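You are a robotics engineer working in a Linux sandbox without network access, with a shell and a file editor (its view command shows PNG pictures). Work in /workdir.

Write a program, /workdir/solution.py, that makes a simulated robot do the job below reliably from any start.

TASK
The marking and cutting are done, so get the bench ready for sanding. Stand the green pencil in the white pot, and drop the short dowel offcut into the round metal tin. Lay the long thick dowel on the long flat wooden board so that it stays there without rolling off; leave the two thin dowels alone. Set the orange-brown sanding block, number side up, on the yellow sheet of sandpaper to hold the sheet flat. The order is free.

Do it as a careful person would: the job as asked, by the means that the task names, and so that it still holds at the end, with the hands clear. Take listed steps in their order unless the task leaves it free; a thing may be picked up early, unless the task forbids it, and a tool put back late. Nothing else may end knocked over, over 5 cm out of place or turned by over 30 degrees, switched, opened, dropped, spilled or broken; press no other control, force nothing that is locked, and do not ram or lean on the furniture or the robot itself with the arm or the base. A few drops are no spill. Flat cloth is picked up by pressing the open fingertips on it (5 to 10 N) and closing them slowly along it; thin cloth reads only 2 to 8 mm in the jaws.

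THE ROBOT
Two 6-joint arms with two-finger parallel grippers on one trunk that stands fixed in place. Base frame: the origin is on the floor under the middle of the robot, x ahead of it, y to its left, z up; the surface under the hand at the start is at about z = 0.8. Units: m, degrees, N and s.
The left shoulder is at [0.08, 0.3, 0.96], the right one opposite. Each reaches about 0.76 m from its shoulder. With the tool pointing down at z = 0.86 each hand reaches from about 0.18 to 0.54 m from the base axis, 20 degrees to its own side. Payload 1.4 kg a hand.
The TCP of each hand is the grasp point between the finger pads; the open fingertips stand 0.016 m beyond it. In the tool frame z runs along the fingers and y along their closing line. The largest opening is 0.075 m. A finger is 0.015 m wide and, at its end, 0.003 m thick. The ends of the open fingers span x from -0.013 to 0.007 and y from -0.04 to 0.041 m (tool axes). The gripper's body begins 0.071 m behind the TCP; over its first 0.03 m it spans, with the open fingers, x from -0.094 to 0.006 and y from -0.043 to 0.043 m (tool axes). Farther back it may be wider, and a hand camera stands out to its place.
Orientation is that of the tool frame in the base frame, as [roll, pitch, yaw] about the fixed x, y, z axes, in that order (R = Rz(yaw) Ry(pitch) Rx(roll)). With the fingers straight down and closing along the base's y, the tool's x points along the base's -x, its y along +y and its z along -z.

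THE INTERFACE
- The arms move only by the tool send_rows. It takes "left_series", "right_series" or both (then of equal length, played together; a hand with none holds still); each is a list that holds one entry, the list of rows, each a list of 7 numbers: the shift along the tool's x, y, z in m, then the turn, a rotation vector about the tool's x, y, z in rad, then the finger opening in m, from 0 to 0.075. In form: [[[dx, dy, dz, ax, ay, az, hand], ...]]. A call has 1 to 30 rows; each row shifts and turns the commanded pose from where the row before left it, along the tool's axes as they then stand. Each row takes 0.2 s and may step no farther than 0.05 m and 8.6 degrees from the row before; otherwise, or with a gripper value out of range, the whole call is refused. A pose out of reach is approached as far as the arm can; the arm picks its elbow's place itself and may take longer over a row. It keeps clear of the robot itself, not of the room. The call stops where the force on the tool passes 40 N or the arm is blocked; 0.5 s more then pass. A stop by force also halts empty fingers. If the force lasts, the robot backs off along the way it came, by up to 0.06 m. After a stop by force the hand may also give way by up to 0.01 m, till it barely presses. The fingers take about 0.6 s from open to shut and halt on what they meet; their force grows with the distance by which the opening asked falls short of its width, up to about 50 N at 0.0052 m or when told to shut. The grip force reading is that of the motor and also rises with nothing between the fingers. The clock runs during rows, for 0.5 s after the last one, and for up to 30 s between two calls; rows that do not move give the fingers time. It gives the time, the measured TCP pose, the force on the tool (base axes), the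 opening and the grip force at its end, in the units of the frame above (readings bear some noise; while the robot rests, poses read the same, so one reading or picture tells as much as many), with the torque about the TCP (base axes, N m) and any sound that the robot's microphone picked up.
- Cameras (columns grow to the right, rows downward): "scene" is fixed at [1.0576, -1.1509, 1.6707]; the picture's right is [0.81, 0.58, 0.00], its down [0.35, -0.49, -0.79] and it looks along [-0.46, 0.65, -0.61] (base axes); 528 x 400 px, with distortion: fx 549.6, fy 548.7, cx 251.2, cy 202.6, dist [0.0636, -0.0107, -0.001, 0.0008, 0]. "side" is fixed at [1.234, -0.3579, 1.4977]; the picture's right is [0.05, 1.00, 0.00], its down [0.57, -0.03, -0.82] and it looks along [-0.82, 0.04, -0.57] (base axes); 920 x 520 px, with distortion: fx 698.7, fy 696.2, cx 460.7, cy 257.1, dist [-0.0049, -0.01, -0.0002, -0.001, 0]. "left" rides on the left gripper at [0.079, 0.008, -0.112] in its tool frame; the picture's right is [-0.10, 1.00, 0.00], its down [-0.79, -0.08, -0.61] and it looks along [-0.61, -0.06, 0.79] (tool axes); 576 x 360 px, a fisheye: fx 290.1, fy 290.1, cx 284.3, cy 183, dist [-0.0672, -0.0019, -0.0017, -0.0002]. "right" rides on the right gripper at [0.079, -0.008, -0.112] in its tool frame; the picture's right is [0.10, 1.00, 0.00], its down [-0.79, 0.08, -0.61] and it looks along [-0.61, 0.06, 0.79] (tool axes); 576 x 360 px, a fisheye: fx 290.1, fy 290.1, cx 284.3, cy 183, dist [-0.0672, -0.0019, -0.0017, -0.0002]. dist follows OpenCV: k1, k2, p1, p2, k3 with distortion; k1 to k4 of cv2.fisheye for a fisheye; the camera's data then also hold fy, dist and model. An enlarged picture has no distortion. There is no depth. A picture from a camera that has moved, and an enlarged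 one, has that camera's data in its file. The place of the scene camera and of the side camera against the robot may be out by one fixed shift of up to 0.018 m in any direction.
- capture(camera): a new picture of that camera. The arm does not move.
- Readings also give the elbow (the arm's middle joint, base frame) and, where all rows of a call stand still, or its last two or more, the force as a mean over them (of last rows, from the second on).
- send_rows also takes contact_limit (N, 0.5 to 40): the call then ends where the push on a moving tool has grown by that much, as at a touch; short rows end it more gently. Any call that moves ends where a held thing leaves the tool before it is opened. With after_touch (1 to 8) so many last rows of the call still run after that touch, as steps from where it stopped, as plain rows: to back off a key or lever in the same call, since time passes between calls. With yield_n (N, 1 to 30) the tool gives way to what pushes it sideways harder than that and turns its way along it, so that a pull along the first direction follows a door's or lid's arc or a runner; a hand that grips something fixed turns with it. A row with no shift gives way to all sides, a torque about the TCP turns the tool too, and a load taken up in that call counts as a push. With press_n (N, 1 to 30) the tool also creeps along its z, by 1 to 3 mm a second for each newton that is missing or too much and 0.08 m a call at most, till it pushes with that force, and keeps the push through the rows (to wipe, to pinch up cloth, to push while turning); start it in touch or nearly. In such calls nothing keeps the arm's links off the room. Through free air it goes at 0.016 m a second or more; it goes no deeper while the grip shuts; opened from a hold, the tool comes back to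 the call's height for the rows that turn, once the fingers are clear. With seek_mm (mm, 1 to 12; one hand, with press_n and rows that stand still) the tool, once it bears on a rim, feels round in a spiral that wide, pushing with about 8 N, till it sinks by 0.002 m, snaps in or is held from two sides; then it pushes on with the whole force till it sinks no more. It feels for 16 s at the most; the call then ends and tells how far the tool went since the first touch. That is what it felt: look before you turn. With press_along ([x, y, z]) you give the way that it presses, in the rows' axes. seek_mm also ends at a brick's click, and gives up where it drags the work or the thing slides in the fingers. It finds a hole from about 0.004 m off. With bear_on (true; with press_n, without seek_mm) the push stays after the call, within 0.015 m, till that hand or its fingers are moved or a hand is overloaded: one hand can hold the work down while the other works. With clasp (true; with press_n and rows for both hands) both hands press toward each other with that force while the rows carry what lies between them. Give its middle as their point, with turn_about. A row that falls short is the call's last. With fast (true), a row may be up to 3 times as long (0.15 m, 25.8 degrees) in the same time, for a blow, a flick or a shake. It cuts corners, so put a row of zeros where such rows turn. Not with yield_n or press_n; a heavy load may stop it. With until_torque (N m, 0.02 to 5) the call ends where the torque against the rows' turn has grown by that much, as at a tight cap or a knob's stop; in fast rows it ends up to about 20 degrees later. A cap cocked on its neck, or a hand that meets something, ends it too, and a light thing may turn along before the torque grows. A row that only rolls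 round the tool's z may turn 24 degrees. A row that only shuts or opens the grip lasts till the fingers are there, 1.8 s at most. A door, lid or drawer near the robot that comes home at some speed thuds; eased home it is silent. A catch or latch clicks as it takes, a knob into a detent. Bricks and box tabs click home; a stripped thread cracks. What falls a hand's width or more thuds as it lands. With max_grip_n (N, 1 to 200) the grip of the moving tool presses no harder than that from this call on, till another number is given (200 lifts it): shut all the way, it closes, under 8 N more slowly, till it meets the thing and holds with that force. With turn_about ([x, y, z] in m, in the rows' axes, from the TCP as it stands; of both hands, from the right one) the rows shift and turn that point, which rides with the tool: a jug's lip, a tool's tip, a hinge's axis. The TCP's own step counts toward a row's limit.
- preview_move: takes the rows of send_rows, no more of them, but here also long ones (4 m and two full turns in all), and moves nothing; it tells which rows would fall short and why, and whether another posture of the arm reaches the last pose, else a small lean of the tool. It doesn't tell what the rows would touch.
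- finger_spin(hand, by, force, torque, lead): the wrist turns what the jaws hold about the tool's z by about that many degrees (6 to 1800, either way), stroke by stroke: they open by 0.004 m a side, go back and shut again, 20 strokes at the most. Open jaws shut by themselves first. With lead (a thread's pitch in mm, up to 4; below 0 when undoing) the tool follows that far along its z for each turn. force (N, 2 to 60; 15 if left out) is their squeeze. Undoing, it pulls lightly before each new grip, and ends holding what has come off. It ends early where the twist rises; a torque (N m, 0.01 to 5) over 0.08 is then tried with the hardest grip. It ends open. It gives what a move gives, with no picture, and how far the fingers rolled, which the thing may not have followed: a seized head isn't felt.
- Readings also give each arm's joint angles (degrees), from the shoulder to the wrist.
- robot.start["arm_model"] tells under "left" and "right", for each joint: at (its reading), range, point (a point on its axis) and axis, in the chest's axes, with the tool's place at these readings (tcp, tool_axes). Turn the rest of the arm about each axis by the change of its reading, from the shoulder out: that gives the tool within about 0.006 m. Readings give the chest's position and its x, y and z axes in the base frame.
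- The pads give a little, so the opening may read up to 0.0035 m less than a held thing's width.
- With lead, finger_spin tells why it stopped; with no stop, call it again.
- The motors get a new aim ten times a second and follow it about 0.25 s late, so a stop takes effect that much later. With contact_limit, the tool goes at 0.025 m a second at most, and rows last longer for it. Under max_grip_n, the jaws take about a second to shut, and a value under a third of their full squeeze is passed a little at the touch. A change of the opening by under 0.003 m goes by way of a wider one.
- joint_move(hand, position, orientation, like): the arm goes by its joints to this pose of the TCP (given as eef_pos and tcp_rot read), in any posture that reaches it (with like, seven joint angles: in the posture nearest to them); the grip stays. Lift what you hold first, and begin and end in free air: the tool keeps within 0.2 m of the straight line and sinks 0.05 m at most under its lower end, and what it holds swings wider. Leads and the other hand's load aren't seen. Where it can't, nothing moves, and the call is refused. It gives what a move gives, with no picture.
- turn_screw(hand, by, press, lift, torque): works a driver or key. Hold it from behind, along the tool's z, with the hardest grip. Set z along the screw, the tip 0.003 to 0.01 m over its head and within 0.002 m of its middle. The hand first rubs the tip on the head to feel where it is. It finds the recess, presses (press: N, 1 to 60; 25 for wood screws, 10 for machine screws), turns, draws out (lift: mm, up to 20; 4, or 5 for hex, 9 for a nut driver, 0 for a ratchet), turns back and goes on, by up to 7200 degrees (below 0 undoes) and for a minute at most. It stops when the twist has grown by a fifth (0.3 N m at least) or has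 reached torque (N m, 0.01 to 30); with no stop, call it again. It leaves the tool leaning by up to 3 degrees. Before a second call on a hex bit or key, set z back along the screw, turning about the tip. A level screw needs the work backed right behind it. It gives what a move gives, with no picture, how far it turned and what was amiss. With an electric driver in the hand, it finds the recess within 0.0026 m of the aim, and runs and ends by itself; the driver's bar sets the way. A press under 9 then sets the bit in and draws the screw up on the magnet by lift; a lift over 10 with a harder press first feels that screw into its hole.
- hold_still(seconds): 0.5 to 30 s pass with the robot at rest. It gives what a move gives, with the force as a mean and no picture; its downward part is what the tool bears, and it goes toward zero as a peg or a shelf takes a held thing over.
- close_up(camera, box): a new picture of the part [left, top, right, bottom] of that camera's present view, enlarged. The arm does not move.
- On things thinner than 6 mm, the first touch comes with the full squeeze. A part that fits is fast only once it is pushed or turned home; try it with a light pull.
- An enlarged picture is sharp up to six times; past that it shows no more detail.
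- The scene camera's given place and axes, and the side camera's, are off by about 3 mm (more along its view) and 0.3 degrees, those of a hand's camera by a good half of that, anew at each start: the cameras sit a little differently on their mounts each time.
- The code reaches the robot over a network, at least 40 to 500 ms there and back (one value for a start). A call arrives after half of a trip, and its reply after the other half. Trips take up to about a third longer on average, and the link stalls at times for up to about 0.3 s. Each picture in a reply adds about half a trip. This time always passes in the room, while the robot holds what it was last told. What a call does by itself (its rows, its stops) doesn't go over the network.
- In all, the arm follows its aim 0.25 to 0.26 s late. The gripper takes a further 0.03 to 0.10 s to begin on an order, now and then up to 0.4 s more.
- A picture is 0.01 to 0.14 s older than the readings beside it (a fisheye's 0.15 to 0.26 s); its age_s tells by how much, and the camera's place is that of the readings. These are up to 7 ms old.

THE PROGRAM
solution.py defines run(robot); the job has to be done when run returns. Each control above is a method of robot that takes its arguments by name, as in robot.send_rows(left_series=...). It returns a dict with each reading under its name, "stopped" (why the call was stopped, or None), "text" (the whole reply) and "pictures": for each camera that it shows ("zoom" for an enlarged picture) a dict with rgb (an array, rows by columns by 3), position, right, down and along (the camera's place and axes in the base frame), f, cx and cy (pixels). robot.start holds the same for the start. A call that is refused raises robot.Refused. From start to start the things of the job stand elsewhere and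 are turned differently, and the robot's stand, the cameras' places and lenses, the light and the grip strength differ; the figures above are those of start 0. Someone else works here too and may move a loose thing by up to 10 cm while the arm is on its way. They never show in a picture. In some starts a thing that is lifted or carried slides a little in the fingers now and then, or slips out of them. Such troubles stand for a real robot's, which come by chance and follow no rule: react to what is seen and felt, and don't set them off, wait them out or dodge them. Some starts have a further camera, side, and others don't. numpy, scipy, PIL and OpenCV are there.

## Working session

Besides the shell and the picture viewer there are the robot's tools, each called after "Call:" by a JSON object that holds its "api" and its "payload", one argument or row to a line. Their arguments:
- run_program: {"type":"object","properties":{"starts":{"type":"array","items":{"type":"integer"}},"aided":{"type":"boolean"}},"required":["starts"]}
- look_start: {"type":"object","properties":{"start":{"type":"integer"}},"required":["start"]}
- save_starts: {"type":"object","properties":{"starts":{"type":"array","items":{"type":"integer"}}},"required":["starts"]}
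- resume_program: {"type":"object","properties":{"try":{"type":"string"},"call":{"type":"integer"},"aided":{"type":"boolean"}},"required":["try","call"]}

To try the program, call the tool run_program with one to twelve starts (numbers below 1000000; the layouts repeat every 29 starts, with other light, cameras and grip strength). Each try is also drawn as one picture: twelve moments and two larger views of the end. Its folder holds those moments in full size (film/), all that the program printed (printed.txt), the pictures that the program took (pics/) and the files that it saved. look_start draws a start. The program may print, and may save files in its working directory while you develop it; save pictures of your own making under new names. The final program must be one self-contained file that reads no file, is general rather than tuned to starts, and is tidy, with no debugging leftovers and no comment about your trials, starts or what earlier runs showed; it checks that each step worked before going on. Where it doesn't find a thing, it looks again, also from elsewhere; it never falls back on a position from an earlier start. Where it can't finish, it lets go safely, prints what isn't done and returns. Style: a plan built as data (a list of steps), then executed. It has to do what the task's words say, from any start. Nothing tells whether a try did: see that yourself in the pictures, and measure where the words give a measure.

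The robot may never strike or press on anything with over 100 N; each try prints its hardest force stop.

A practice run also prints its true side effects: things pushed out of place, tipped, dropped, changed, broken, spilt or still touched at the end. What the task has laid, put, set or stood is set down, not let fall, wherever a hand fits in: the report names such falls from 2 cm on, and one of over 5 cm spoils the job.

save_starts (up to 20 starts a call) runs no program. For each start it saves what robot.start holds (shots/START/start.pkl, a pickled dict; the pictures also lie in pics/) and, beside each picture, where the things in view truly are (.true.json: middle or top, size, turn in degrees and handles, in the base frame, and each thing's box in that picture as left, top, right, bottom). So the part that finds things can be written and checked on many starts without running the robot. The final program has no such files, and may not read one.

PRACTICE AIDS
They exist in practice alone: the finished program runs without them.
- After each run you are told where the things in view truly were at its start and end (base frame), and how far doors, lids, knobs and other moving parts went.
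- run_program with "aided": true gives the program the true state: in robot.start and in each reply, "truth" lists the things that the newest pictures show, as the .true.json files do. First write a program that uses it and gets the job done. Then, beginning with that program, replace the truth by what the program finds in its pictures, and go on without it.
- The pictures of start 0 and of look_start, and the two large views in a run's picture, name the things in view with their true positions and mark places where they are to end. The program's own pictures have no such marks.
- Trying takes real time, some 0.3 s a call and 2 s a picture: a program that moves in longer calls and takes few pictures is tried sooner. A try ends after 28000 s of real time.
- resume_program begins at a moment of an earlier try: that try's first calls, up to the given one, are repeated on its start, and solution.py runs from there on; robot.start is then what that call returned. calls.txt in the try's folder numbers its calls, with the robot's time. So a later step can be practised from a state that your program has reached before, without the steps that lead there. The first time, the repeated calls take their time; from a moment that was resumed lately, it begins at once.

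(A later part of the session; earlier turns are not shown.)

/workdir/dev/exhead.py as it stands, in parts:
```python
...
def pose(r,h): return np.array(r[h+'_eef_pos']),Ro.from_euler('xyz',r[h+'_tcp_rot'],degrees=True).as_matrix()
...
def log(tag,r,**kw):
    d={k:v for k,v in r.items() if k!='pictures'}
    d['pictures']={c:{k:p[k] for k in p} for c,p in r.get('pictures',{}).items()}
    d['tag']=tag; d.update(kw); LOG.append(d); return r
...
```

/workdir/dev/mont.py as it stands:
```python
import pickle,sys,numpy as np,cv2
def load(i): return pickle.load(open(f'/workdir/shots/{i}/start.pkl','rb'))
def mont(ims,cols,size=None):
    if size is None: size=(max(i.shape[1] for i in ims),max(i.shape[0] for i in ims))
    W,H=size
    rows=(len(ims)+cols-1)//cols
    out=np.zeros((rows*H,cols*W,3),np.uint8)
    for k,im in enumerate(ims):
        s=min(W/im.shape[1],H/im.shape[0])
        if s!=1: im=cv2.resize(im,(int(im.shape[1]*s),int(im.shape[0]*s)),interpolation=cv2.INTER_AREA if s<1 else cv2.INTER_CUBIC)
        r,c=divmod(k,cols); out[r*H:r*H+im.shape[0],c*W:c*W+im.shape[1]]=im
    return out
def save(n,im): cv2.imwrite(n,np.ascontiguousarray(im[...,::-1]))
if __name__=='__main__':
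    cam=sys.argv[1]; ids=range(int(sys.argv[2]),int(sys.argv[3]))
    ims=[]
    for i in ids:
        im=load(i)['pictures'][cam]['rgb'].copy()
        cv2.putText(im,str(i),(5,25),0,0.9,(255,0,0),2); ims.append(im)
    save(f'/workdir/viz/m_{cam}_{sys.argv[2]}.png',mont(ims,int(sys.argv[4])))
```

Call:
{"api": "run_program", "payload": {
  "starts": [4,12,18,9],
  "aided": true
}}

```text
start 4: the program ran to its end; ended at 124 s after 100 calls; force stops 0; side effects: none; picture: runs/004_start4/film.png
truly, at the start (base frame, m): pencil middle [0.466, -0.316, 0.804], turned -90.0 degrees; pen pot middle [0.539, -0.66, 0.85], turned 46.0 degrees; dowel end middle [0.525, -0.365, 0.815], turned 159.0 degrees; scrap tin middle [0.603, -0.263, 0.835], turned -56.0 degrees; thick four-spot dowel middle [0.4, -0.33, 0.816], turned 90.0 degrees; backer board top top [0.281, -0.332, 0.838], turned 93.0 degrees; coarse sanding block middle [0.473, 0.158, 0.816], turned 4.0 degrees; sandpaper sheet middle [0.52, -0.11, 0.8], its own corners [[0.599, -0.154, 0.8], [0.579, -0.041, 0.8], [0.441, -0.065, 0.8], [0.461, -0.179, 0.8]], 100% lying open; tape measure middle [0.29, 0.32, 0.833], turned 110.0 degrees; backer board middle [0.281, -0.332, 0.819], turned 93.0 degrees; sander switch middle [0.401, 0.507, 0.887], slid to 0.0 (shut 0.0, open 0.016); palm sander middle [0.365, 0.524, 0.867], turned 164.0 degrees; fine sanding block middle [0.65, 0.33, 0.816], turned 82.0 degrees; battery pack middle [0.289, 0.568, 0.885], turned 162.0 degrees; thin dowel middle [0.697, -0.24, 0.808], turned 90.0 degrees; thin dowel middle [0.736, -0.27, 0.808], turned 90.0 degrees
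truly, at the end (base frame, m): pencil middle [0.466, -0.316, 0.804], turned -90.0 degrees; pen pot middle [0.539, -0.66, 0.85], turned 46.0 degrees; dowel end middle [0.525, -0.365, 0.815], turned 159.0 degrees; scrap tin middle [0.603, -0.263, 0.835], turned -56.0 degrees; thick four-spot dowel middle [0.4, -0.33, 0.816], turned 90.0 degrees; backer board top top [0.281, -0.332, 0.838], turned 93.0 degrees; coarse sanding block middle [0.473, 0.158, 0.816], turned 4.0 degrees; sandpaper sheet middle [0.52, -0.11, 0.8], its own corners [[0.599, -0.154, 0.8], [0.579, -0.041, 0.8], [0.441, -0.065, 0.8], [0.461, -0.179, 0.8]], 100% lying open; sander switch middle [0.401, 0.507, 0.887], slid to 0.0 (shut 0.0, open 0.016); tape measure middle [0.29, 0.32, 0.833], turned 110.0 degrees; wood chip middle [0.335, -0.358, 0.801], turned 100.0 degrees; thin dowel middle [0.697, -0.24, 0.808], turned 90.0 degrees; thin dowel middle [0.736, -0.27, 0.808], turned 90.0 degrees; palm sander middle [0.365, 0.524, 0.867], turned 164.0 degrees; backer board middle [0.281, -0.332, 0.819], turned 93.0 degrees; battery pack middle [0.289, 0.568, 0.885], turned 162.0 degrees
truly, parts that move: sander switch slides from 0 (shut) to 16 (open) mm: 0 at the start, 0 to 0 on the way, 0 at the end; drill direction switch slides from -6 (shut) to 6 (open) mm: 6 at the start, 6 to 6 on the way, 6 at the end

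start 12: the program ran to its end; ended at 81 s after 58 calls; force stops 0; side effects: none; picture: runs/004_start12/film.png
truly, at the start (base frame, m): pencil middle [0.461, -0.38, 0.804], turned -90.0 degrees; pen pot middle [0.519, -0.536, 0.85], turned 63.0 degrees; dowel end middle [0.619, -0.417, 0.815], turned 76.0 degrees; scrap tin middle [0.602, -0.314, 0.835], turned 65.0 degrees; thick four-spot dowel middle [0.395, -0.305, 0.816], turned -90.0 degrees; backer board top top [0.281, -0.382, 0.838], turned 93.0 degrees; coarse sanding block middle [0.569, 0.058, 0.816], turned -150.0 degrees; sandpaper sheet middle [0.52, -0.16, 0.8], its own corners [[0.599, -0.204, 0.8], [0.579, -0.091, 0.8], [0.441, -0.115, 0.8], [0.461, -0.229, 0.8]], 100% lying open; tape measure middle [0.29, 0.27, 0.833], turned 110.0 degrees; backer board middle [0.281, -0.382, 0.819], turned 93.0 degrees; sander switch middle [0.401, 0.457, 0.887], slid to 0.0 (shut 0.0, open 0.016); palm sander middle [0.365, 0.474, 0.867], turned 164.0 degrees; battery pack middle [0.289, 0.518, 0.885], turned 162.0 degrees; fine sanding block middle [0.65, 0.28, 0.816], turned 82.0 degrees; thin dowel middle [0.697, -0.29, 0.808], turned 90.0 degrees; thin dowel middle [0.736, -0.32, 0.808], turned 90.0 degrees
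truly, at the end (base frame, m): pencil middle [0.461, -0.38, 0.804], turned -90.0 degrees; pen pot middle [0.519, -0.536, 0.85], turned 63.0 degrees; dowel end middle [0.619, -0.417, 0.815], turned 76.0 degrees; scrap tin middle [0.602, -0.314, 0.835], turned 65.0 degrees; thick four-spot dowel middle [0.395, -0.305, 0.816], turned -90.0 degrees; backer board top top [0.281, -0.382, 0.838], turned 93.0 degrees; coarse sanding block middle [0.569, 0.058, 0.816], turned -150.0 degrees; sandpaper sheet middle [0.52, -0.16, 0.8], its own corners [[0.599, -0.204, 0.8], [0.579, -0.091, 0.8], [0.441, -0.115, 0.8], [0.461, -0.229, 0.8]], 100% lying open; backer board middle [0.281, -0.382, 0.819], turned 93.0 degrees; tape measure middle [0.29, 0.27, 0.833], turned 110.0 degrees; sander switch middle [0.401, 0.457, 0.887], slid to 0.0 (shut 0.0, open 0.016); palm sander middle [0.365, 0.474, 0.867], turned 164.0 degrees; battery pack middle [0.289, 0.518, 0.885], turned 162.0 degrees
truly, parts that move: sander switch slides from 0 (shut) to 16 (open) mm: 0 at the start, 0 to 0 on the way, 0 at the end; drill direction switch slides from -6 (shut) to 6 (open) mm: 6 at the start, 6 to 6 on the way, 6 at the end

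start 18: the program ran to its end; ended at 80 s after 58 calls; force stops 0; side effects: none; picture: runs/004_start18/film.png
truly, at the start (base frame, m): pencil middle [0.529, -0.322, 0.804], turned -75.0 degrees; pen pot middle [0.551, -0.697, 0.85], turned -72.0 degrees; dowel end middle [0.685, -0.574, 0.815], turned 121.0 degrees; scrap tin middle [0.64, -0.316, 0.835], turned -4.0 degrees; thick four-spot dowel middle [0.45, -0.38, 0.816], turned 90.0 degrees; backer board top top [0.331, -0.382, 0.838], turned 93.0 degrees; coarse sanding block middle [0.629, 0.075, 0.816], turned -107.0 degrees; sandpaper sheet middle [0.57, -0.16, 0.8], its own corners [[0.649, -0.204, 0.8], [0.629, -0.091, 0.8], [0.491, -0.115, 0.8], [0.511, -0.229, 0.8]], 100% lying open; tape measure middle [0.34, 0.27, 0.833], turned 110.0 degrees; backer board middle [0.331, -0.382, 0.819], turned 93.0 degrees; sander switch middle [0.451, 0.457, 0.887], slid to 0.0 (shut 0.0, open 0.016); palm sander middle [0.415, 0.474, 0.867], turned 164.0 degrees; battery pack middle [0.339, 0.518, 0.885], turned 162.0 degrees; fine sanding block middle [0.7, 0.28, 0.816], turned 82.0 degrees; thin dowel middle [0.747, -0.29, 0.808], turned 90.0 degrees; thin dowel middle [0.786, -0.32, 0.808], turned 90.0 degrees
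truly, at the end (base frame, m): pencil middle [0.529, -0.322, 0.804], turned -75.0 degrees; pen pot middle [0.551, -0.697, 0.85], turned -72.0 degrees; dowel end middle [0.685, -0.574, 0.815], turned 121.0 degrees; scrap tin middle [0.64, -0.316, 0.835], turned -4.0 degrees; thick four-spot dowel middle [0.45, -0.38, 0.816], turned 90.0 degrees; backer board top top [0.331, -0.382, 0.838], turned 93.0 degrees; coarse sanding block middle [0.629, 0.075, 0.816], turned -107.0 degrees; sandpaper sheet middle [0.57, -0.16, 0.8], its own corners [[0.649, -0.204, 0.8], [0.629, -0.091, 0.8], [0.491, -0.115, 0.8], [0.511, -0.229, 0.8]], 100% lying open; backer board middle [0.331, -0.382, 0.819], turned 93.0 degrees; tape measure middle [0.34, 0.27, 0.833], turned 110.0 degrees; sander switch middle [0.451, 0.457, 0.887], slid to 0.0 (shut 0.0, open 0.016); battery pack middle [0.339, 0.518, 0.885], turned 162.0 degrees; palm sander middle [0.415, 0.474, 0.867], turned 164.0 degrees
truly, parts that move: sander switch slides from 0 (shut) to 16 (open) mm: 0 at the start, 0 to 0 on the way, 0 at the end; drill direction switch slides from -6 (shut) to 6 (open) mm: 6 at the start, 6 to 6 on the way, 6 at the end

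start 9: the program ran to its end; ended at 67 s after 58 calls; force stops 0; side effects: none; picture: runs/004_start9/film.png
truly, at the start (base frame, m): pencil middle [0.457, -0.264, 0.804], turned 76.0 degrees; pen pot middle [0.528, -0.622, 0.85], turned 133.0 degrees; dowel end middle [0.636, -0.506, 0.815], turned -145.0 degrees; scrap tin middle [0.586, -0.388, 0.835], turned -111.0 degrees; thick four-spot dowel middle [0.4, -0.33, 0.816], turned 90.0 degrees; backer board top top [0.281, -0.332, 0.838], turned 93.0 degrees; coarse sanding block middle [0.532, 0.08, 0.816], turned 26.0 degrees; sandpaper sheet middle [0.52, -0.11, 0.8], its own corners [[0.599, -0.154, 0.8], [0.579, -0.041, 0.8], [0.441, -0.065, 0.8], [0.461, -0.179, 0.8]], 100% lying open; tape measure middle [0.29, 0.32, 0.833], turned 110.0 degrees; backer board middle [0.281, -0.332, 0.819], turned 93.0 degrees; sander switch middle [0.401, 0.507, 0.887], slid to 0.0 (shut 0.0, open 0.016); palm sander middle [0.365, 0.524, 0.867], turned 164.0 degrees; fine sanding block middle [0.65, 0.33, 0.816], turned 82.0 degrees; thin dowel middle [0.697, -0.24, 0.808], turned 90.0 degrees; thin dowel middle [0.736, -0.27, 0.808], turned 90.0 degrees
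truly, at the end (base frame, m): pencil middle [0.457, -0.264, 0.804], turned 76.0 degrees; pen pot middle [0.528, -0.622, 0.85], turned 133.0 degrees; dowel end middle [0.636, -0.506, 0.815], turned -145.0 degrees; scrap tin middle [0.586, -0.388, 0.835], turned -111.0 degrees; thick four-spot dowel middle [0.4, -0.33, 0.816], turned 90.0 degrees; backer board top top [0.281, -0.332, 0.838], turned 93.0 degrees; coarse sanding block middle [0.532, 0.08, 0.816], turned 26.0 degrees; sandpaper sheet middle [0.52, -0.11, 0.8], its own corners [[0.599, -0.154, 0.8], [0.579, -0.041, 0.8], [0.441, -0.065, 0.8], [0.461, -0.179, 0.8]], 100% lying open; backer board middle [0.281, -0.332, 0.819], turned 93.0 degrees; tape measure middle [0.29, 0.32, 0.833], turned 110.0 degrees; palm sander middle [0.365, 0.524, 0.867], turned 164.0 degrees; battery pack middle [0.289, 0.568, 0.885], turned 162.0 degrees
truly, parts that move: sander switch slides from 0 (shut) to 16 (open) mm: 0 at the start, 0 to 0 on the way, 0 at the end; drill direction switch slides from -6 (shut) to 6 (open) mm: 6 at the start, 6 to 6 on the way, 6 at the end
```

```bash
cd /workdir; python3 - <<'E'
import sys; sys.path.insert(0,'dev')
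from mont import *
L=pickle.load(open('runs/004_start4/log.pkl','rb'))
Z=[l['pictures']['zoom']['rgb'] for l in L if 'zoom' in l['pictures']]
def sq(im):
    H,W=im.shape[:2]; return im[:,(W-H)//2:(W+H)//2]
print(len(Z))
save('viz/a.png',mont([sq(z) for z in Z[:10]],5,(380,380)))
save('viz/b.png',mont([sq(z) for z in Z[10:]],5,(390,390)))
E
```

```text
20
```

View /workdir/viz/a.png

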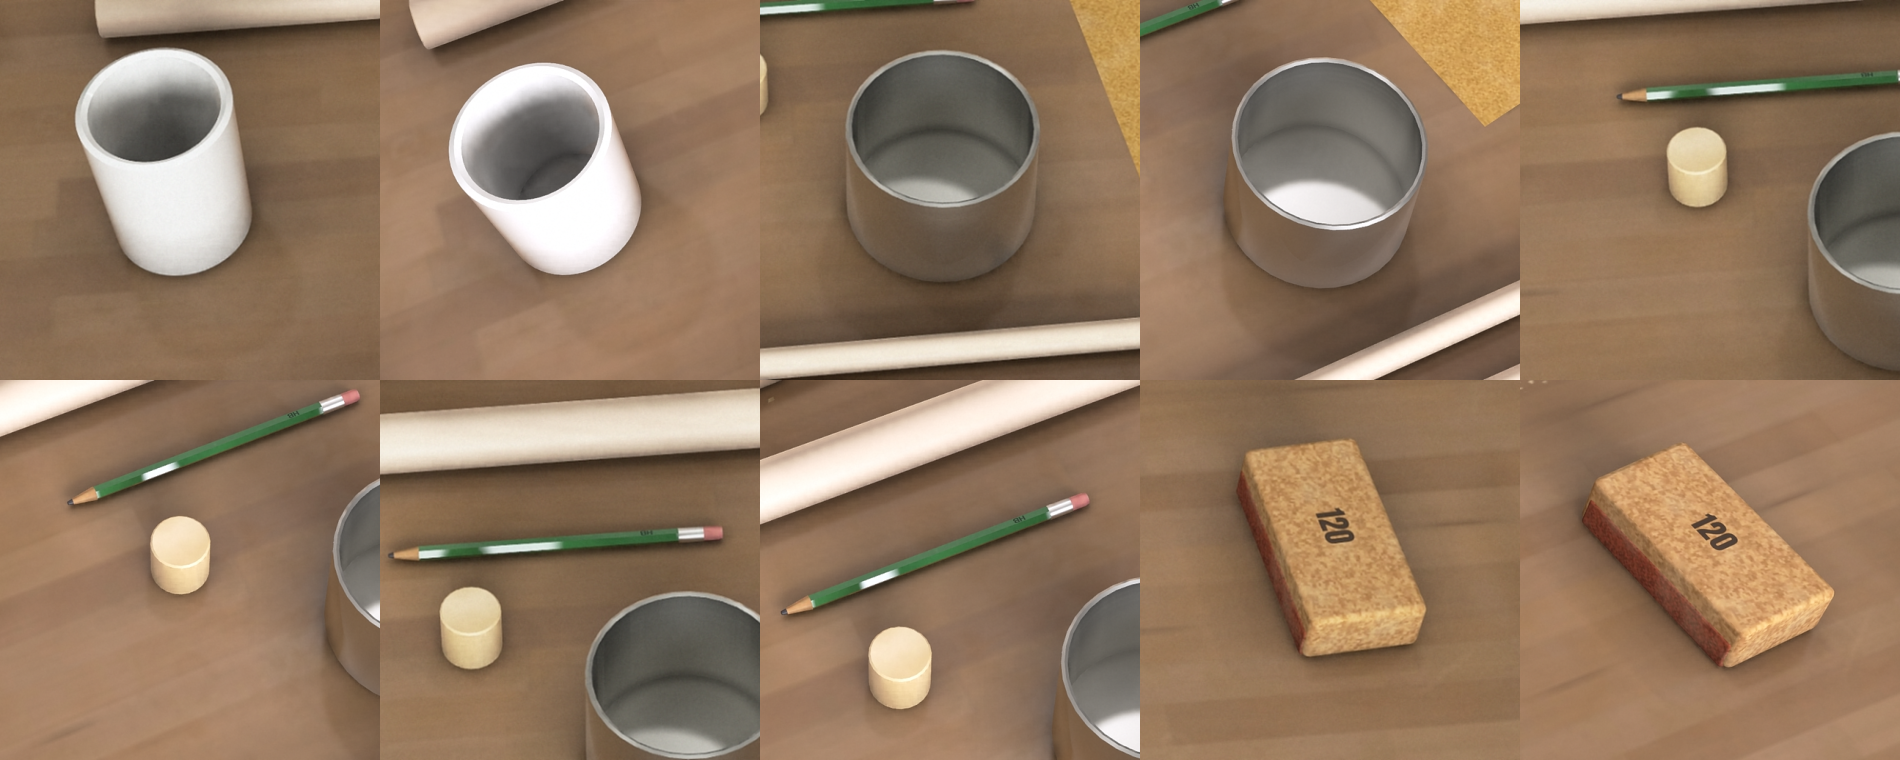

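View /workdir/viz/b.png

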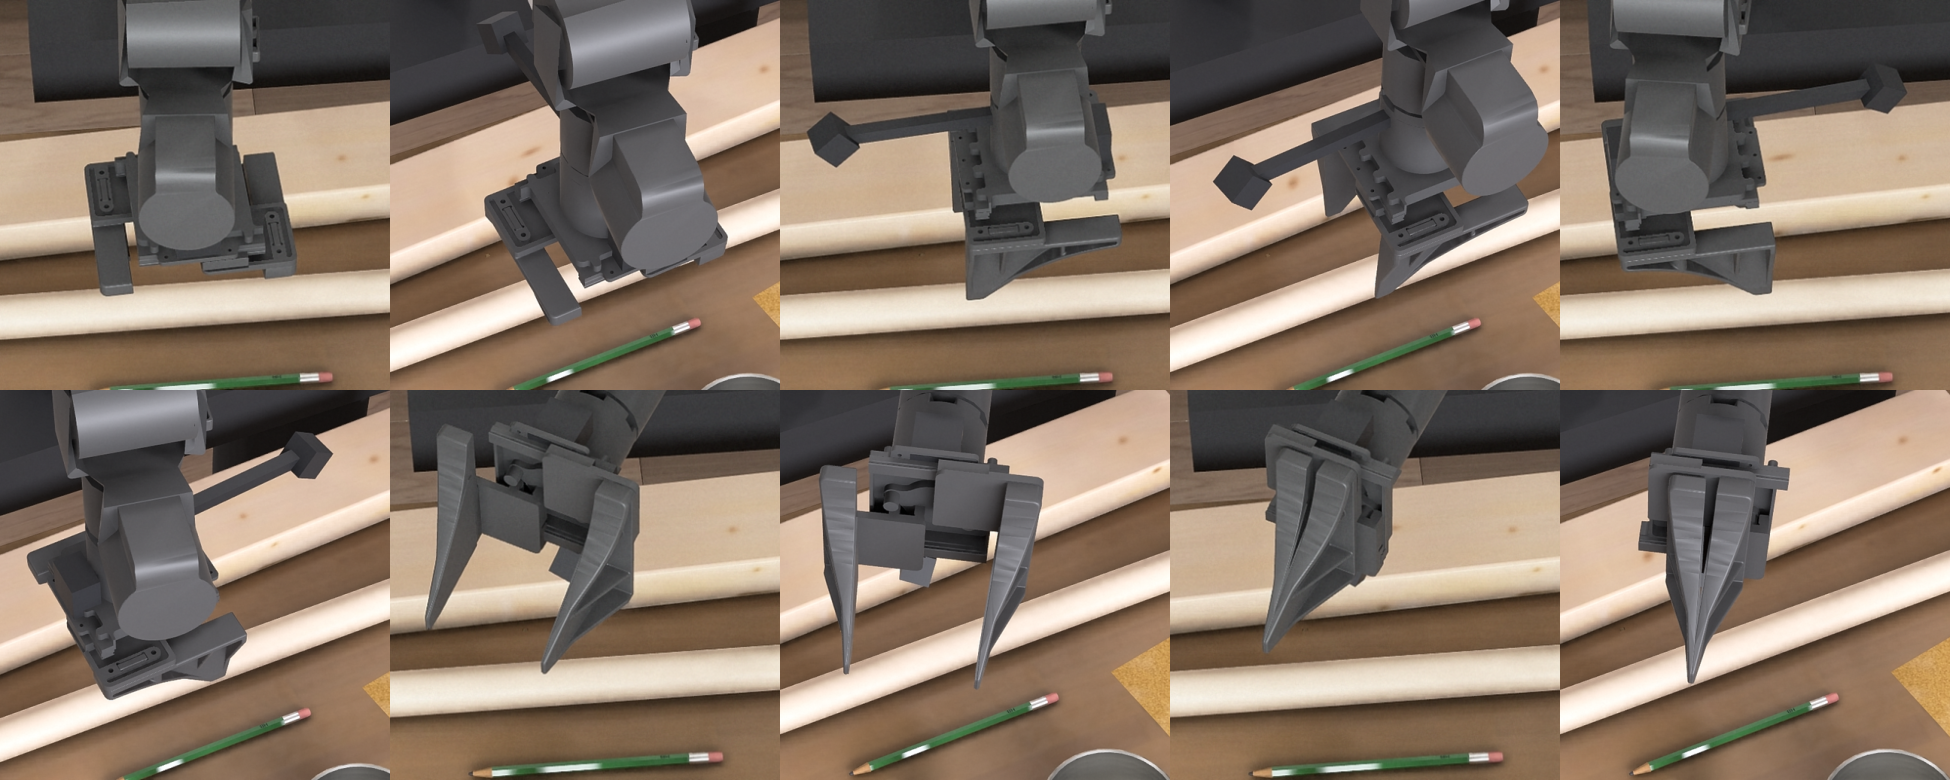

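```bash
cd /workdir; mkdir -p parts; cat > parts/10_geometry.py <<'E'
import itertools

import cv2
import numpy as np
from scipy.spatial import ConvexHull
from scipy.spatial.transform import Rotation

BENCH_Z = 0.8
UP = np.array([0.0, 0.0, 1.0])


# ---------------------------------------------------------------- geometry

def unit(v):
    return v / (np.linalg.norm(v, axis=-1, keepdims=True) + 1e-12)


def turn(rotvec):
    return Rotation.from_rotvec(rotvec).as_matrix()


def rotvec(matrix):
    return Rotation.from_matrix(matrix).as_rotvec()


def heading(v):
    return np.degrees(np.arctan2(v[1], v[0]))


def toward(degrees):
    return np.array([np.cos(np.radians(degrees)), np.sin(np.radians(degrees)), 0.0])


class Pose:
    """A rigid placement: position p and rotation R."""

    def __init__(self, p=(0, 0, 0), R=None):
        self.p = np.array(p, float)
        self.R = np.eye(3) if R is None else np.array(R, float)

    def __matmul__(self, other):
        return Pose(self.R @ other.p + self.p, self.R @ other.R)

    def inverse(self):
        return Pose(-self.R.T @ self.p, self.R.T)

    def out(self, points):
        return points @ self.R.T + self.p

    def into(self, points):
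        return (points - self.p) @ self.R

    def shifted(self, shift):
        return Pose(self.p + shift, self.R)

    def nudged(self, delta):
        """Shifted by delta[:3] and turned about its own origin by delta[3:], in base axes."""
        return Pose(self.p + delta[:3], turn(delta[3:]) @ self.R)

    def minus(self, other):
        """The nudge that takes the other pose to this one."""
        return np.r_[self.p - other.p, rotvec(self.R @ other.R.T)]


def flat_pose(x, y, z, yaw=0.0):
    return Pose((x, y, z), turn(UP * np.radians(yaw)))


class Solid:
    """A convex body: its face planes, and short pieces of its edges for outlines."""

    def __init__(self, corners, spacing=0.006):
        corners = np.array(corners, float)
        hull = ConvexHull(corners)
        self.corners = corners[hull.vertices]
        self.planes = np.unique(hull.equations.round(6), axis=0)
        normals, pieces = hull.equations[:, :3], []
        for face, (triangle, neighbours) in enumerate(zip(hull.simplices, hull.neighbors)):
            for k, other in enumerate(neighbours):
                if other > face and normals[face] @ normals[other] < 0.9999:
                    a, b = corners[np.delete(triangle, k)]
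                    n = int(np.ceil(np.linalg.norm(b - a) / spacing))
                    pieces += [(a + (b - a) * (i + 0.5) / n, (b - a) / n, normals[face], normals[other])
                               for i in range(n)]
        self.middles, self.spans, self.left, self.right = np.moveaxis(np.array(pieces), 1, 0)

    def gap(self, points):
        """A lower bound of each point's distance to the body, negative inside."""
        return (points @ self.planes[:, :3].T + self.planes[:, 3]).max(-1)

    def crossing(self, eye, points, margin):
        """Where the lines from the eye (0) through the points (1) enter the body; inf if they miss."""
        height = self.planes[:, :3] @ eye + self.planes[:, 3] - margin
        slope = (points - eye) @ self.planes[:, :3].T
        at = -height / np.where(abs(slope) < 1e-9, 1e-9, slope)
        enter = np.where(slope < 0, at, -np.inf).max(1)
        leave = np.where(slope >= 0, at, np.inf).min(1)
        return np.where((enter < leave) & (leave > 0), enter, np.inf)


def box(low, high):
    return np.array(list(itertools.product(*zip(low, high))), float)


def slab(length, width, height, chamfer=0.0):
    half = np.array([length, width, height]) / 2
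    return np.vstack([box(-h, h) for h in half - chamfer * (1 - np.eye(3))])


def lathe(profile, axis, sides=24):
    """Corners of a round body from (place along the axis, radius) pairs."""
    a = np.linspace(0, 2 * np.pi, sides, endpoint=False)
    rings = [np.c_[np.full(sides, s), r * np.cos(a), r * np.sin(a)] for s, r in profile]
    return np.roll(np.vstack(rings), axis, axis=1)


def rod(length, radius, sides=24):
    return lathe([(-length / 2, radius), (length / 2, radius)], 0, sides)


def can(height, radius, sides=24):
    return lathe([(-height / 2, radius), (height / 2, radius)], 2, sides)

E
cat > dev/core0.py <<'E'
import sys,pickle,json
sys.path.insert(0,'/workdir/dev')
exec(open('/workdir/parts/10_geometry.py').read())
from mont import load,mont,save
from tab import truth
SH={'pencil':(Solid(rod(.13,.0038,12)),'green'),'pen pot':(Solid(can(.1,.039)),'pale'),'dowel end':(Solid(can(.03,.0155)),'pale'),
 'scrap tin':(Solid(can(.002,.05,32)+[0,0,.034]),'grey'),'thick four-spot dowel':(Solid(rod(.762,.016),.012),'pale'),
 'backer board':(Solid(slab(.66,.089,.038,.002),.012),'pale'),'coarse sanding block':(Solid(slab(.12,.064,.032,.002)),'orange'),
 'sandpaper sheet':(Solid(slab(.14,.115,.0005)),'yellow'),'thin dowel':(Solid(rod(.914,.008,12),.015),'pale'),'fine sanding block':(Solid(slab(.12,.064,.032,.002)),'pale')}
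W={'pale':(0,0.3,0.7),'green':(-1.5,1.5,0),'grey':(-1.5,0,1.5),'orange':(1.5,0,-1.5),'yellow':(0.2,1,-1.2)}
def things(T):
    out=[]
    for t in T:
        n=t['name']
        if n=='backer board top': continue
        if n not in SH: continue
        y=t.get('yaw')
        if y is None: c=np.array(t['own_corners']); y=heading(c[0]-c[3])
        out.append((n,flat_pose(*t['centre'],y)))
    return out
def alltruth(i):
    T=[];seen=set()
    for c in ['scene','side','left','right']:
        for t in json.load(open(f'/workdir/shots/{i}/pics/000_{c}.true.json'))['things']:
            if t['name']=='backer board top': t=dict(name='backer board',centre=[*t['top'][:2],.819],yaw=t['yaw'])
            k=(t['name'],tuple(t.get('centre',())))
            if k not in seen: seen.add(k);T.append(t)
    return T
class V:
    def __init__(s,p):
        s.p=p; s.rgb=p['rgb']; s.pose=Pose(p['position'],np.array([p['right'],p['down'],p['along']]).T)
        u,_,vt=np.linalg.svd(s.pose.R); s.pose.R=u@vt; s.pose0=s.pose
        s.fish=p.get('model')=='fisheye'; s.H,s.W=s.rgb.shape[:2]
        g=np.stack(np.meshgrid(np.arange(.3,.8,.01),np.arange(-.7,.2,.01),[.8]),-1).reshape(-1,3)
        uv,ok=s.proj(g); c=s.rgb[uv[ok,1].astype(int),uv[ok,0].astype(int)].astype(float)
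        c=c[(c[:,0]>1.25*c[:,2])&(c[:,0]>50)]
        s.table=np.median(c,0) if len(c) else np.array([150,110,80.]); s.rel=(s.rgb/s.table).astype(np.float32)
    def proj(s,X):
        p=s.p;c=s.pose.into(X); fy=p.get('fy',p['f']); d=p.get('dist')
        if s.fish:
            r=np.hypot(c[...,0],c[...,1]);t=np.arctan2(r,c[...,2]);t2=t*t
            k=t*(1+t2*(d[0]+t2*(d[1]+t2*(d[2]+t2*d[3]))))/r; x,y=c[...,0]*k,c[...,1]*k; ok=t<1.07
        else:
            x,y=c[...,0]/c[...,2],c[...,1]/c[...,2]; ok=(c[...,2]>0.02)
            if d is not None:
                r2=x*x+y*y;k=1+r2*(d[0]+r2*(d[1]+r2*d[4])); ok&=r2<1.5
                x,y=x*k+2*d[2]*x*y+d[3]*(r2+2*x*x),y*k+d[2]*(r2+2*y*y)+2*d[3]*x*y
        uv=np.stack([p['f']*x+p['cx'],fy*y+p['cy']],-1)
        return uv,ok&(uv>2).all(-1)&(uv<[s.W-3,s.H-3]).all(-1)
def samp(im,uv):
    f=uv.reshape(-1,2).astype(np.float32); n=len(f); m=(-n)%1000
    f=np.vstack([f,np.zeros((m,2),np.float32)]).reshape(-1,1000,2)
    o=cv2.remap(im,f,None,cv2.INTER_LINEAR,borderMode=cv2.BORDER_REPLICATE)
    return o.reshape(n+m,-1)[:n].reshape(uv.shape[:-1]+im.shape[2:])
GM=np.zeros((360,576),np.uint8)
cv2.fillPoly(GM,[np.array([(212,128),(222,140),(210,262),(285,268),(285,295),(342,295),(342,150),(358,140),(412,200),(458,262),(405,330),(390,360),(160,360),(95,262),(112,222)])],1)
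def outline(v,TH):
    out=[]
    for n,P in TH:
        S=SH[n][0]; e=P.into(v.pose.p)-S.middles
        k=((S.left*e).sum(1)*(S.right*e).sum(1))<0
        X=P.out(S.middles[k]); uv,ok=v.proj(X); t=(v.proj(X+.01*S.spans[k]@P.R.T)[0]-uv)*100
        o=v.proj(X+1e-4*(S.left+S.right)[k]@P.R.T)[0]-uv
        nn=unit(t[:,::-1]*[1,-1]); nn*=np.sign((nn*o).sum(1))[:,None]
        for m,Q in TH:
            if Q is not P:
                S2=SH[m][0] if m!='scrap tin' else TIN
                ok&=S2.crossing(Q.into(v.pose.p),Q.into(X),.002)>1
        if v.fish:
            M=GM if v.hand=='right' else GM[:,::-1]
            ok&=samp(np.ascontiguousarray(M),uv)==0
        out.append((n,X[ok],uv[ok],nn[ok],np.minimum(np.linalg.norm(t,axis=1),8)[ok]))
    return out
TIN=Solid(can(.07,.05))
def jac(v,X):
    uv=v.proj(X)[0]; J=np.stack([(v.proj(X+1e-5*e)[0]-uv)/1e-5 for e in np.eye(3)],-1)
    return np.concatenate([-J,-np.cross((X-v.pose.p)[:,None],J)],-1)
def register(v,TH,sig,coarse=True):
    F={k:v.rel@np.array(w,np.float32) for k,w in W.items()}
    rng=np.random.default_rng(0)
    if coarse:
      for blur,sc,N in((6,1,3000),(4,.4,1000),(2,.15,1000)):
        O=[o for o in outline(v,TH) if len(o[1])]
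        if not O: return 0
        D=rng.normal(size=(N,6))*sig*sc; D[0]=0; score=np.zeros(N)
        for n,X,uv,nn,w in O:
            k=slice(None,None,2); B=cv2.GaussianBlur(F[SH[n][1]],(0,0),blur)
            q=uv[k]+np.einsum('pij,nj->npi',jac(v,X[k]),D)
            score+=(np.clip(samp(B,q-blur*nn[k])-samp(B,q+blur*nn[k]),-.2,.35)*w[k]).sum(1)
        v.pose=v.pose.nudged(D[np.argsort(-score)[:3]].mean(0))
    for L in(10,8,6,4,3,2,2,2):
        A=[];b=[];ww=[];tot=0
        for n,X,uv,nn,w in outline(v,TH):
            if not len(X): continue
            s=np.arange(-L-1,L+1.01,.5); pr=samp(F[SH[n][1]],uv[:,None]+s[:,None]*nn[:,None])
            e=(pr[:,:-4]-pr[:,4:]); s=s[2:-2]
            k=np.clip((e*np.exp(-.5*(s/L)**2)).argmax(1),1,len(s)-2); i=np.arange(len(k))
            a,m,c=e[i,k-1],e[i,k],e[i,k+1]; off=s[k]+.5*np.clip(.5*(a-c)/np.minimum(a-2*m+c,-1e-6),-1,1)
            A.append(np.einsum('pi,pij->pj',nn,jac(v,X)));b.append(off);ww.append(w/8*np.clip((m-.05)/.15,0,1));tot+=w.sum()/8
        if not A: return 0
        A=np.vstack(A);b=np.concatenate(b);ww=np.concatenate(ww); d=np.zeros(6); pr=v.pose0.minus(v.pose)
        for it in range(5):
            w=ww/(1+((b-A@d)/(L/3))**2)**2
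            d=np.linalg.solve(A.T@(A*w[:,None])+np.diag(1/sig**2),A.T@(w*b)+pr/sig**2)
        v.pose=v.pose.nudged(d)
    v.rms=np.sqrt((w*(b-A@d)**2).sum()/w.sum()); v.cov=np.linalg.inv(A.T@(A*w[:,None])+np.diag(1/sig**2))
    return (ww*(abs(b-A@d)<1)).sum()/tot
def show(v,TH,S=1):
    im=cv2.resize(v.rgb,None,fx=S,fy=S,interpolation=cv2.INTER_CUBIC)
    for n,X,uv,nn,w in outline(v,TH):
        for q in (uv+.5)*S-.5: cv2.circle(im,tuple((q*16).astype(int)),12,(0,255,255),-1,cv2.LINE_AA,4)
    return im
E
cat > dev/err0.py <<'E'
from core0 import *
np.set_printoptions(precision=1,suppress=True,linewidth=200)
ims=[];res=[]
for run,i in(('003',0),('004',4),('004',12),('004',18),('004',9)):
    L=pickle.load(open(f'/workdir/runs/{run}_start{i}/log.pkl','rb'));TH=things(alltruth(i)); print('start',i); last=None
    for l in L:
        if l['tag']=='move': last=l
        if l['tag']!='cap': continue
        for h in('right','left'):
            if h not in l['pictures']: continue
            v=V(l['pictures'][h]); v.hand=h
            if v.pose.R[2,2]>0: continue
            q=register(v,TH,np.r_[[.007]*3,[.04]*3]); d=v.pose.minus(v.pose0)
            tcp=np.array(last[h+'_eef_pos']); dt=d[:3]+turn(d[3:])@(tcp-v.pose0.p)-(tcp-v.pose0.p)
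            Rt=Rotation.from_euler('xyz',last[h+'_tcp_rot'],degrees=True).as_matrix()
            res.append(dict(i=i,h=h,q=q,d=d,dt=dt,j=last[h+'_joint angles'],tcp=tcp,Rt=Rt,cov=v.cov,view=v))
            if i in(4,12): print(h[0],f'{q:.2f}',np.round(last[h+'_joint angles']).astype(int)[[0,1,3,4,5,6]],'tcp',dt*1000,'rot',np.degrees(d[3:]),'tool',np.degrees(Rt.T@d[3:]))
            if i==12: ims.append(show(v,TH))
save('/workdir/viz/a.png',mont(ims[:24:2],3))
pickle.dump(res,open('/workdir/dev/err0.pkl','wb'))
E
cd dev; time python3 err0.py
```

```text
start 0
start 4
l 0.76 [ 0 25 68 86 90  0] tcp [ 0.8 -0.3  2.9] rot [ 0.5  0.8 -2.8] tool [-0.4  0.8  2.8]
r 0.81 [ 0 25 69 85 90  0] tcp [-1.   0.2  1.4] rot [-0.3  1.   3.3] tool [ 0.2  1.  -3.3]
r 0.76 [-4 29 74 57 89 -4] tcp [-2.7  1.1 -1.3] rot [-1.1  1.3  3.2] tool [-0.   1.3 -3.4]
r 0.61 [-4 30 84 46 89 -4] tcp [-1.2  0.2 -1.2] rot [-0.9  1.8  3.3] tool [-0.3  1.8 -3.4]
r 0.72 [-4 29 75 56 89 -4] tcp [-2.3  0.4 -1.9] rot [-1.   1.3  3.2] tool [-0.1  1.3 -3.3]
r 0.64 [-14  26  84  35  90   0] tcp [-3.9  2.2 -3.6] rot [-1.3  1.7  2.6] tool [-0.1  1.3 -3.1]
r 0.20 [15 24 97 24 93  4] tcp [  1.2  -2.  -19.1] rot [0.4 5.  1.4] tool [-1.9  4.9 -0.4]
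r 0.97 [  2  20  88  72  90 -88] tcp [0.3 1.7 1.3] rot [-0.6  1.1  3.4] tool [-1.1  0.6 -3.4]
r 0.91 [  3  21  99  59  90 -87] tcp [0.5 0.6 1.4] rot [-0.5  1.1  3.3] tool [-1.1  0.5 -3.3]
r 0.94 [ 13  39  83  65 119 -76] tcp [ 2.3 -0.1  2.2] rot [-0.7  2.3  2.7] tool [-0.7  0.6 -3.5]
r 0.94 [ -6  33  73  76  70 -96] tcp [-0.2  0.1  0.4] rot [-0.6 -0.   3.2] tool [-1.   0.6 -3. ]
r 0.78 [-4 30 74 76 90 -5] tcp [-0.5  0.7  1.2] rot [-0.   1.2  3.3] tool [-0.   1.2 -3.3]
r 0.88 [-12  22  86  73  90  78] tcp [-1.9  2.5  1.2] rot [-0.   1.1  3.5] tool [ 1.1 -0.  -3.5]
r 0.87 [-17  39  76  71  71  72] tcp [-1.   3.3  1. ] rot [-0.1 -0.2  3.1] tool [ 0.8 -0.  -3. ]
r 0.67 [-18  -2 121  61  90  72] tcp [-1.8  2.2  3. ] rot [0.3 1.  3. ] tool [ 1.1  0.3 -3. ]
r 0.78 [-5 10 89 61 89 -4] tcp [-2.3  0.1  0. ] rot [-1.2  1.4  2.7] tool [ 0.2  1.4 -3. ]
r 0.79 [31 41 62 56 90  1] tcp [-0.7 -3.7 -1.4] rot [-2.2  0.6  2.9] tool [ 0.5  1.6 -3.2]
r 0.85 [28 22 86 72 90 -2] tcp [ 0.2 -2.4  1.2] rot [-1.   0.8  3.4] tool [ 0.4  1.2 -3.4]
r 0.83 [-33  27  73  80  90 -13] tcp [-1.   3.6  2.5] rot [0.5 1.2 3. ] tool [-0.1  1.2 -3. ]
r 0.79 [-5 14 96 70 90 -6] tcp [-1.1 -0.4  2.2] rot [-0.1  1.   3.1] tool [ 0.1  1.  -3.1]
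l 0.80 [21 37 55 87 90  2] tcp [3.  2.  2.8] rot [ 1.1  0.6 -2.7] tool [-0.8  0.9  2.7]
l 0.72 [23 44 56 64 90  0] tcp [1.7 3.7 1.6] rot [ 2.   0.7 -2.3] tool [-0.9  1.4  2.6]
l 0.71 [ 26  62  28  85  89 -35] tcp [ 2.4  2.9 -0.6] rot [ 1.1  0.2 -2.3] tool [-0.2  1.   2.4]
l 0.75 [20 49 54 75 89 58] tcp [-1.5 -0.   2.1] rot [ 1.6  1.  -2.5] tool [-1.9 -0.1  2.5]
l 0.71 [39 63 24 61 94  7] tcp [-0.7  8.1 -7.7] rot [ 3.2  0.2 -1.8] tool [-1.3  1.8  2.9]
l 0.77 [22 33 64 81 90 10] tcp [1.5 1.5 1.7] rot [ 1.4  0.7 -2.7] tool [-1.1  1.   2.8]
l 0.74 [-1  5 85 87 89  8] tcp [-0.7  0.3  3.3] rot [ 0.7  0.8 -2.7] tool [-0.7  0.7  2.7]
start 12
l 0.74 [ 0 25 68 86 90  0] tcp [ 0.7 -1.7 -3.4] rot [-0.7  2.9  2. ] tool [ 0.7  2.8 -2. ]
r 0.84 [ 0 25 69 85 90  0] tcp [-0.7  0.5  2.1] rot [-2.7 -2.7  5.1] tool [ 2.7 -2.7 -5.2]
r 0.74 [-4 29 74 57 89 -4] tcp [-3.2  2.8  5.3] rot [-4.1 -2.5  3.6] tool [ 2.5 -2.6 -4.8]
r 0.51 [-4 30 84 46 89 -4] tcp [-2.5  1.9  5.6] rot [-3.9 -1.9  3.5] tool [ 2.4 -1.9 -4.6]
r 0.68 [-4 30 75 56 89 -4] tcp [-3.6  1.6  4.5] rot [-4.  -2.4  3.7] tool [ 2.6 -2.5 -4.8]
r 0.71 [-14  26  84  35  90   0] tcp [-5.2  2.3  6.4] rot [-4.8 -1.3  2.6] tool [ 2.1 -2.5 -4.6]
r 0.19 [15 25 96 24 93  4] tcp [-4.  -3.6  2.8] rot [-1.2  2.3  1.4] tool [-0.2  2.5 -1.6]
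r 0.97 [  2  20  88  72  90 -87] tcp [2.  4.5 6.2] rot [-2.5 -2.8  5. ] tool [ 2.8  2.5 -5. ]
r 0.93 [  2  22  99  59  90 -88] tcp [2.1 4.  6.5] rot [-2.4 -2.9  5. ] tool [ 2.8  2.4 -5. ]
r 0.91 [ 12  39  82  65 119 -76] tcp [1.5 7.3 7.5] rot [-2.  -1.6  4.5] tool [ 3.6  2.  -3.2]
r 0.94 [ -6  33  73  77  70 -97] tcp [0.6 0.8 2.7] rot [-3.  -3.8  4.9] tool [ 1.9  3.  -5.9]
r 0.78 [-4 30 73 76 90 -4] tcp [-0.7 -0.   1.3] rot [-2.8 -2.6  5.1] tool [ 2.8 -2.6 -5.1]
r 0.89 [-12  22  86  73  90  78] tcp [-3.7  0.8  1.8] rot [-3.2 -1.8  5.2] tool [-1.8 -3.3 -5.2]
r 0.86 [-17  39  75  72  71  72] tcp [-6.3  2.5 -2.4] rot [-3.6 -2.9  5. ] tool [-1.1 -3.6 -5.7]
r 0.72 [-17  -2 121  61  90  73] tcp [-4.2 -1.1  3.5] rot [-3.8 -1.4  4.7] tool [-1.4 -3.7 -4.7]
r 0.76 [-5 11 88 61 88 -4] tcp [-1.9 -1.1  6. ] rot [-4.1 -2.2  3.6] tool [ 2.6 -2.2 -4.8]
r 0.75 [31 41 62 57 90  1] tcp [-2.9  6.6  5.9] rot [-2.3 -4.   3.7] tool [ 2.4 -2.3 -4.9]
r 0.85 [28 22 85 72 90 -2] tcp [0.1 7.  2.1] rot [-1.6 -3.6  4.9] tool [ 3.2 -2.3 -4.9]
r 0.65 [-33  27  74  79  90 -13] tcp [-4.2 -4.8  2.7] rot [-3.5 -0.4  4.7] tool [ 3.1 -1.6 -4.7]
r 0.77 [-5 15 96 70 90 -5] tcp [-0.3 -1.7  2.2] rot [-3.  -2.4  4.9] tool [ 3.1 -2.4 -4.9]
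l 0.76 [22 38 54 85 90  2] tcp [ 2.   3.3 -6. ] rot [0.6 2.9 2.1] tool [ 0.3  2.9 -2.1]
l 0.69 [24 46 53 66 90  0] tcp [ 1.4  5.2 -8.5] rot [0.7 3.6 1.9] tool [ 0.3  3.6 -2. ]
l 0.62 [ 26  62  26  79  89 -28] tcp [-13.3  13.6 -28.7] rot [2.6 6.8 2. ] tool [ 3.6  6.3 -2.3]
l 0.67 [21 46 57 71 88 65] tcp [ 4.8  6.  -0.9] rot [0.4 3.6 1.5] tool [-2.8  2.1 -1.6]
l 0.61 [35 62 21 67 97 27] tcp [ -1.9  14.7 -26.3] rot [2.4 5.1 1.5] tool [-2.6  5.1 -1.1]
l 0.79 [23 21 80 80 84 35] tcp [ 7.   0.8 -2.3] rot [0.5 1.9 1.9] tool [-0.7  1.6 -2.1]
l 0.80 [15 -4 98 88 84 40] tcp [ 4.   3.2 -7.1] rot [-0.1  3.2  1.7] tool [-1.1  2.8 -2. ]
start 18
start 9
real	0m24.670s
user	0m23.492s
sys	0m1.450s
```

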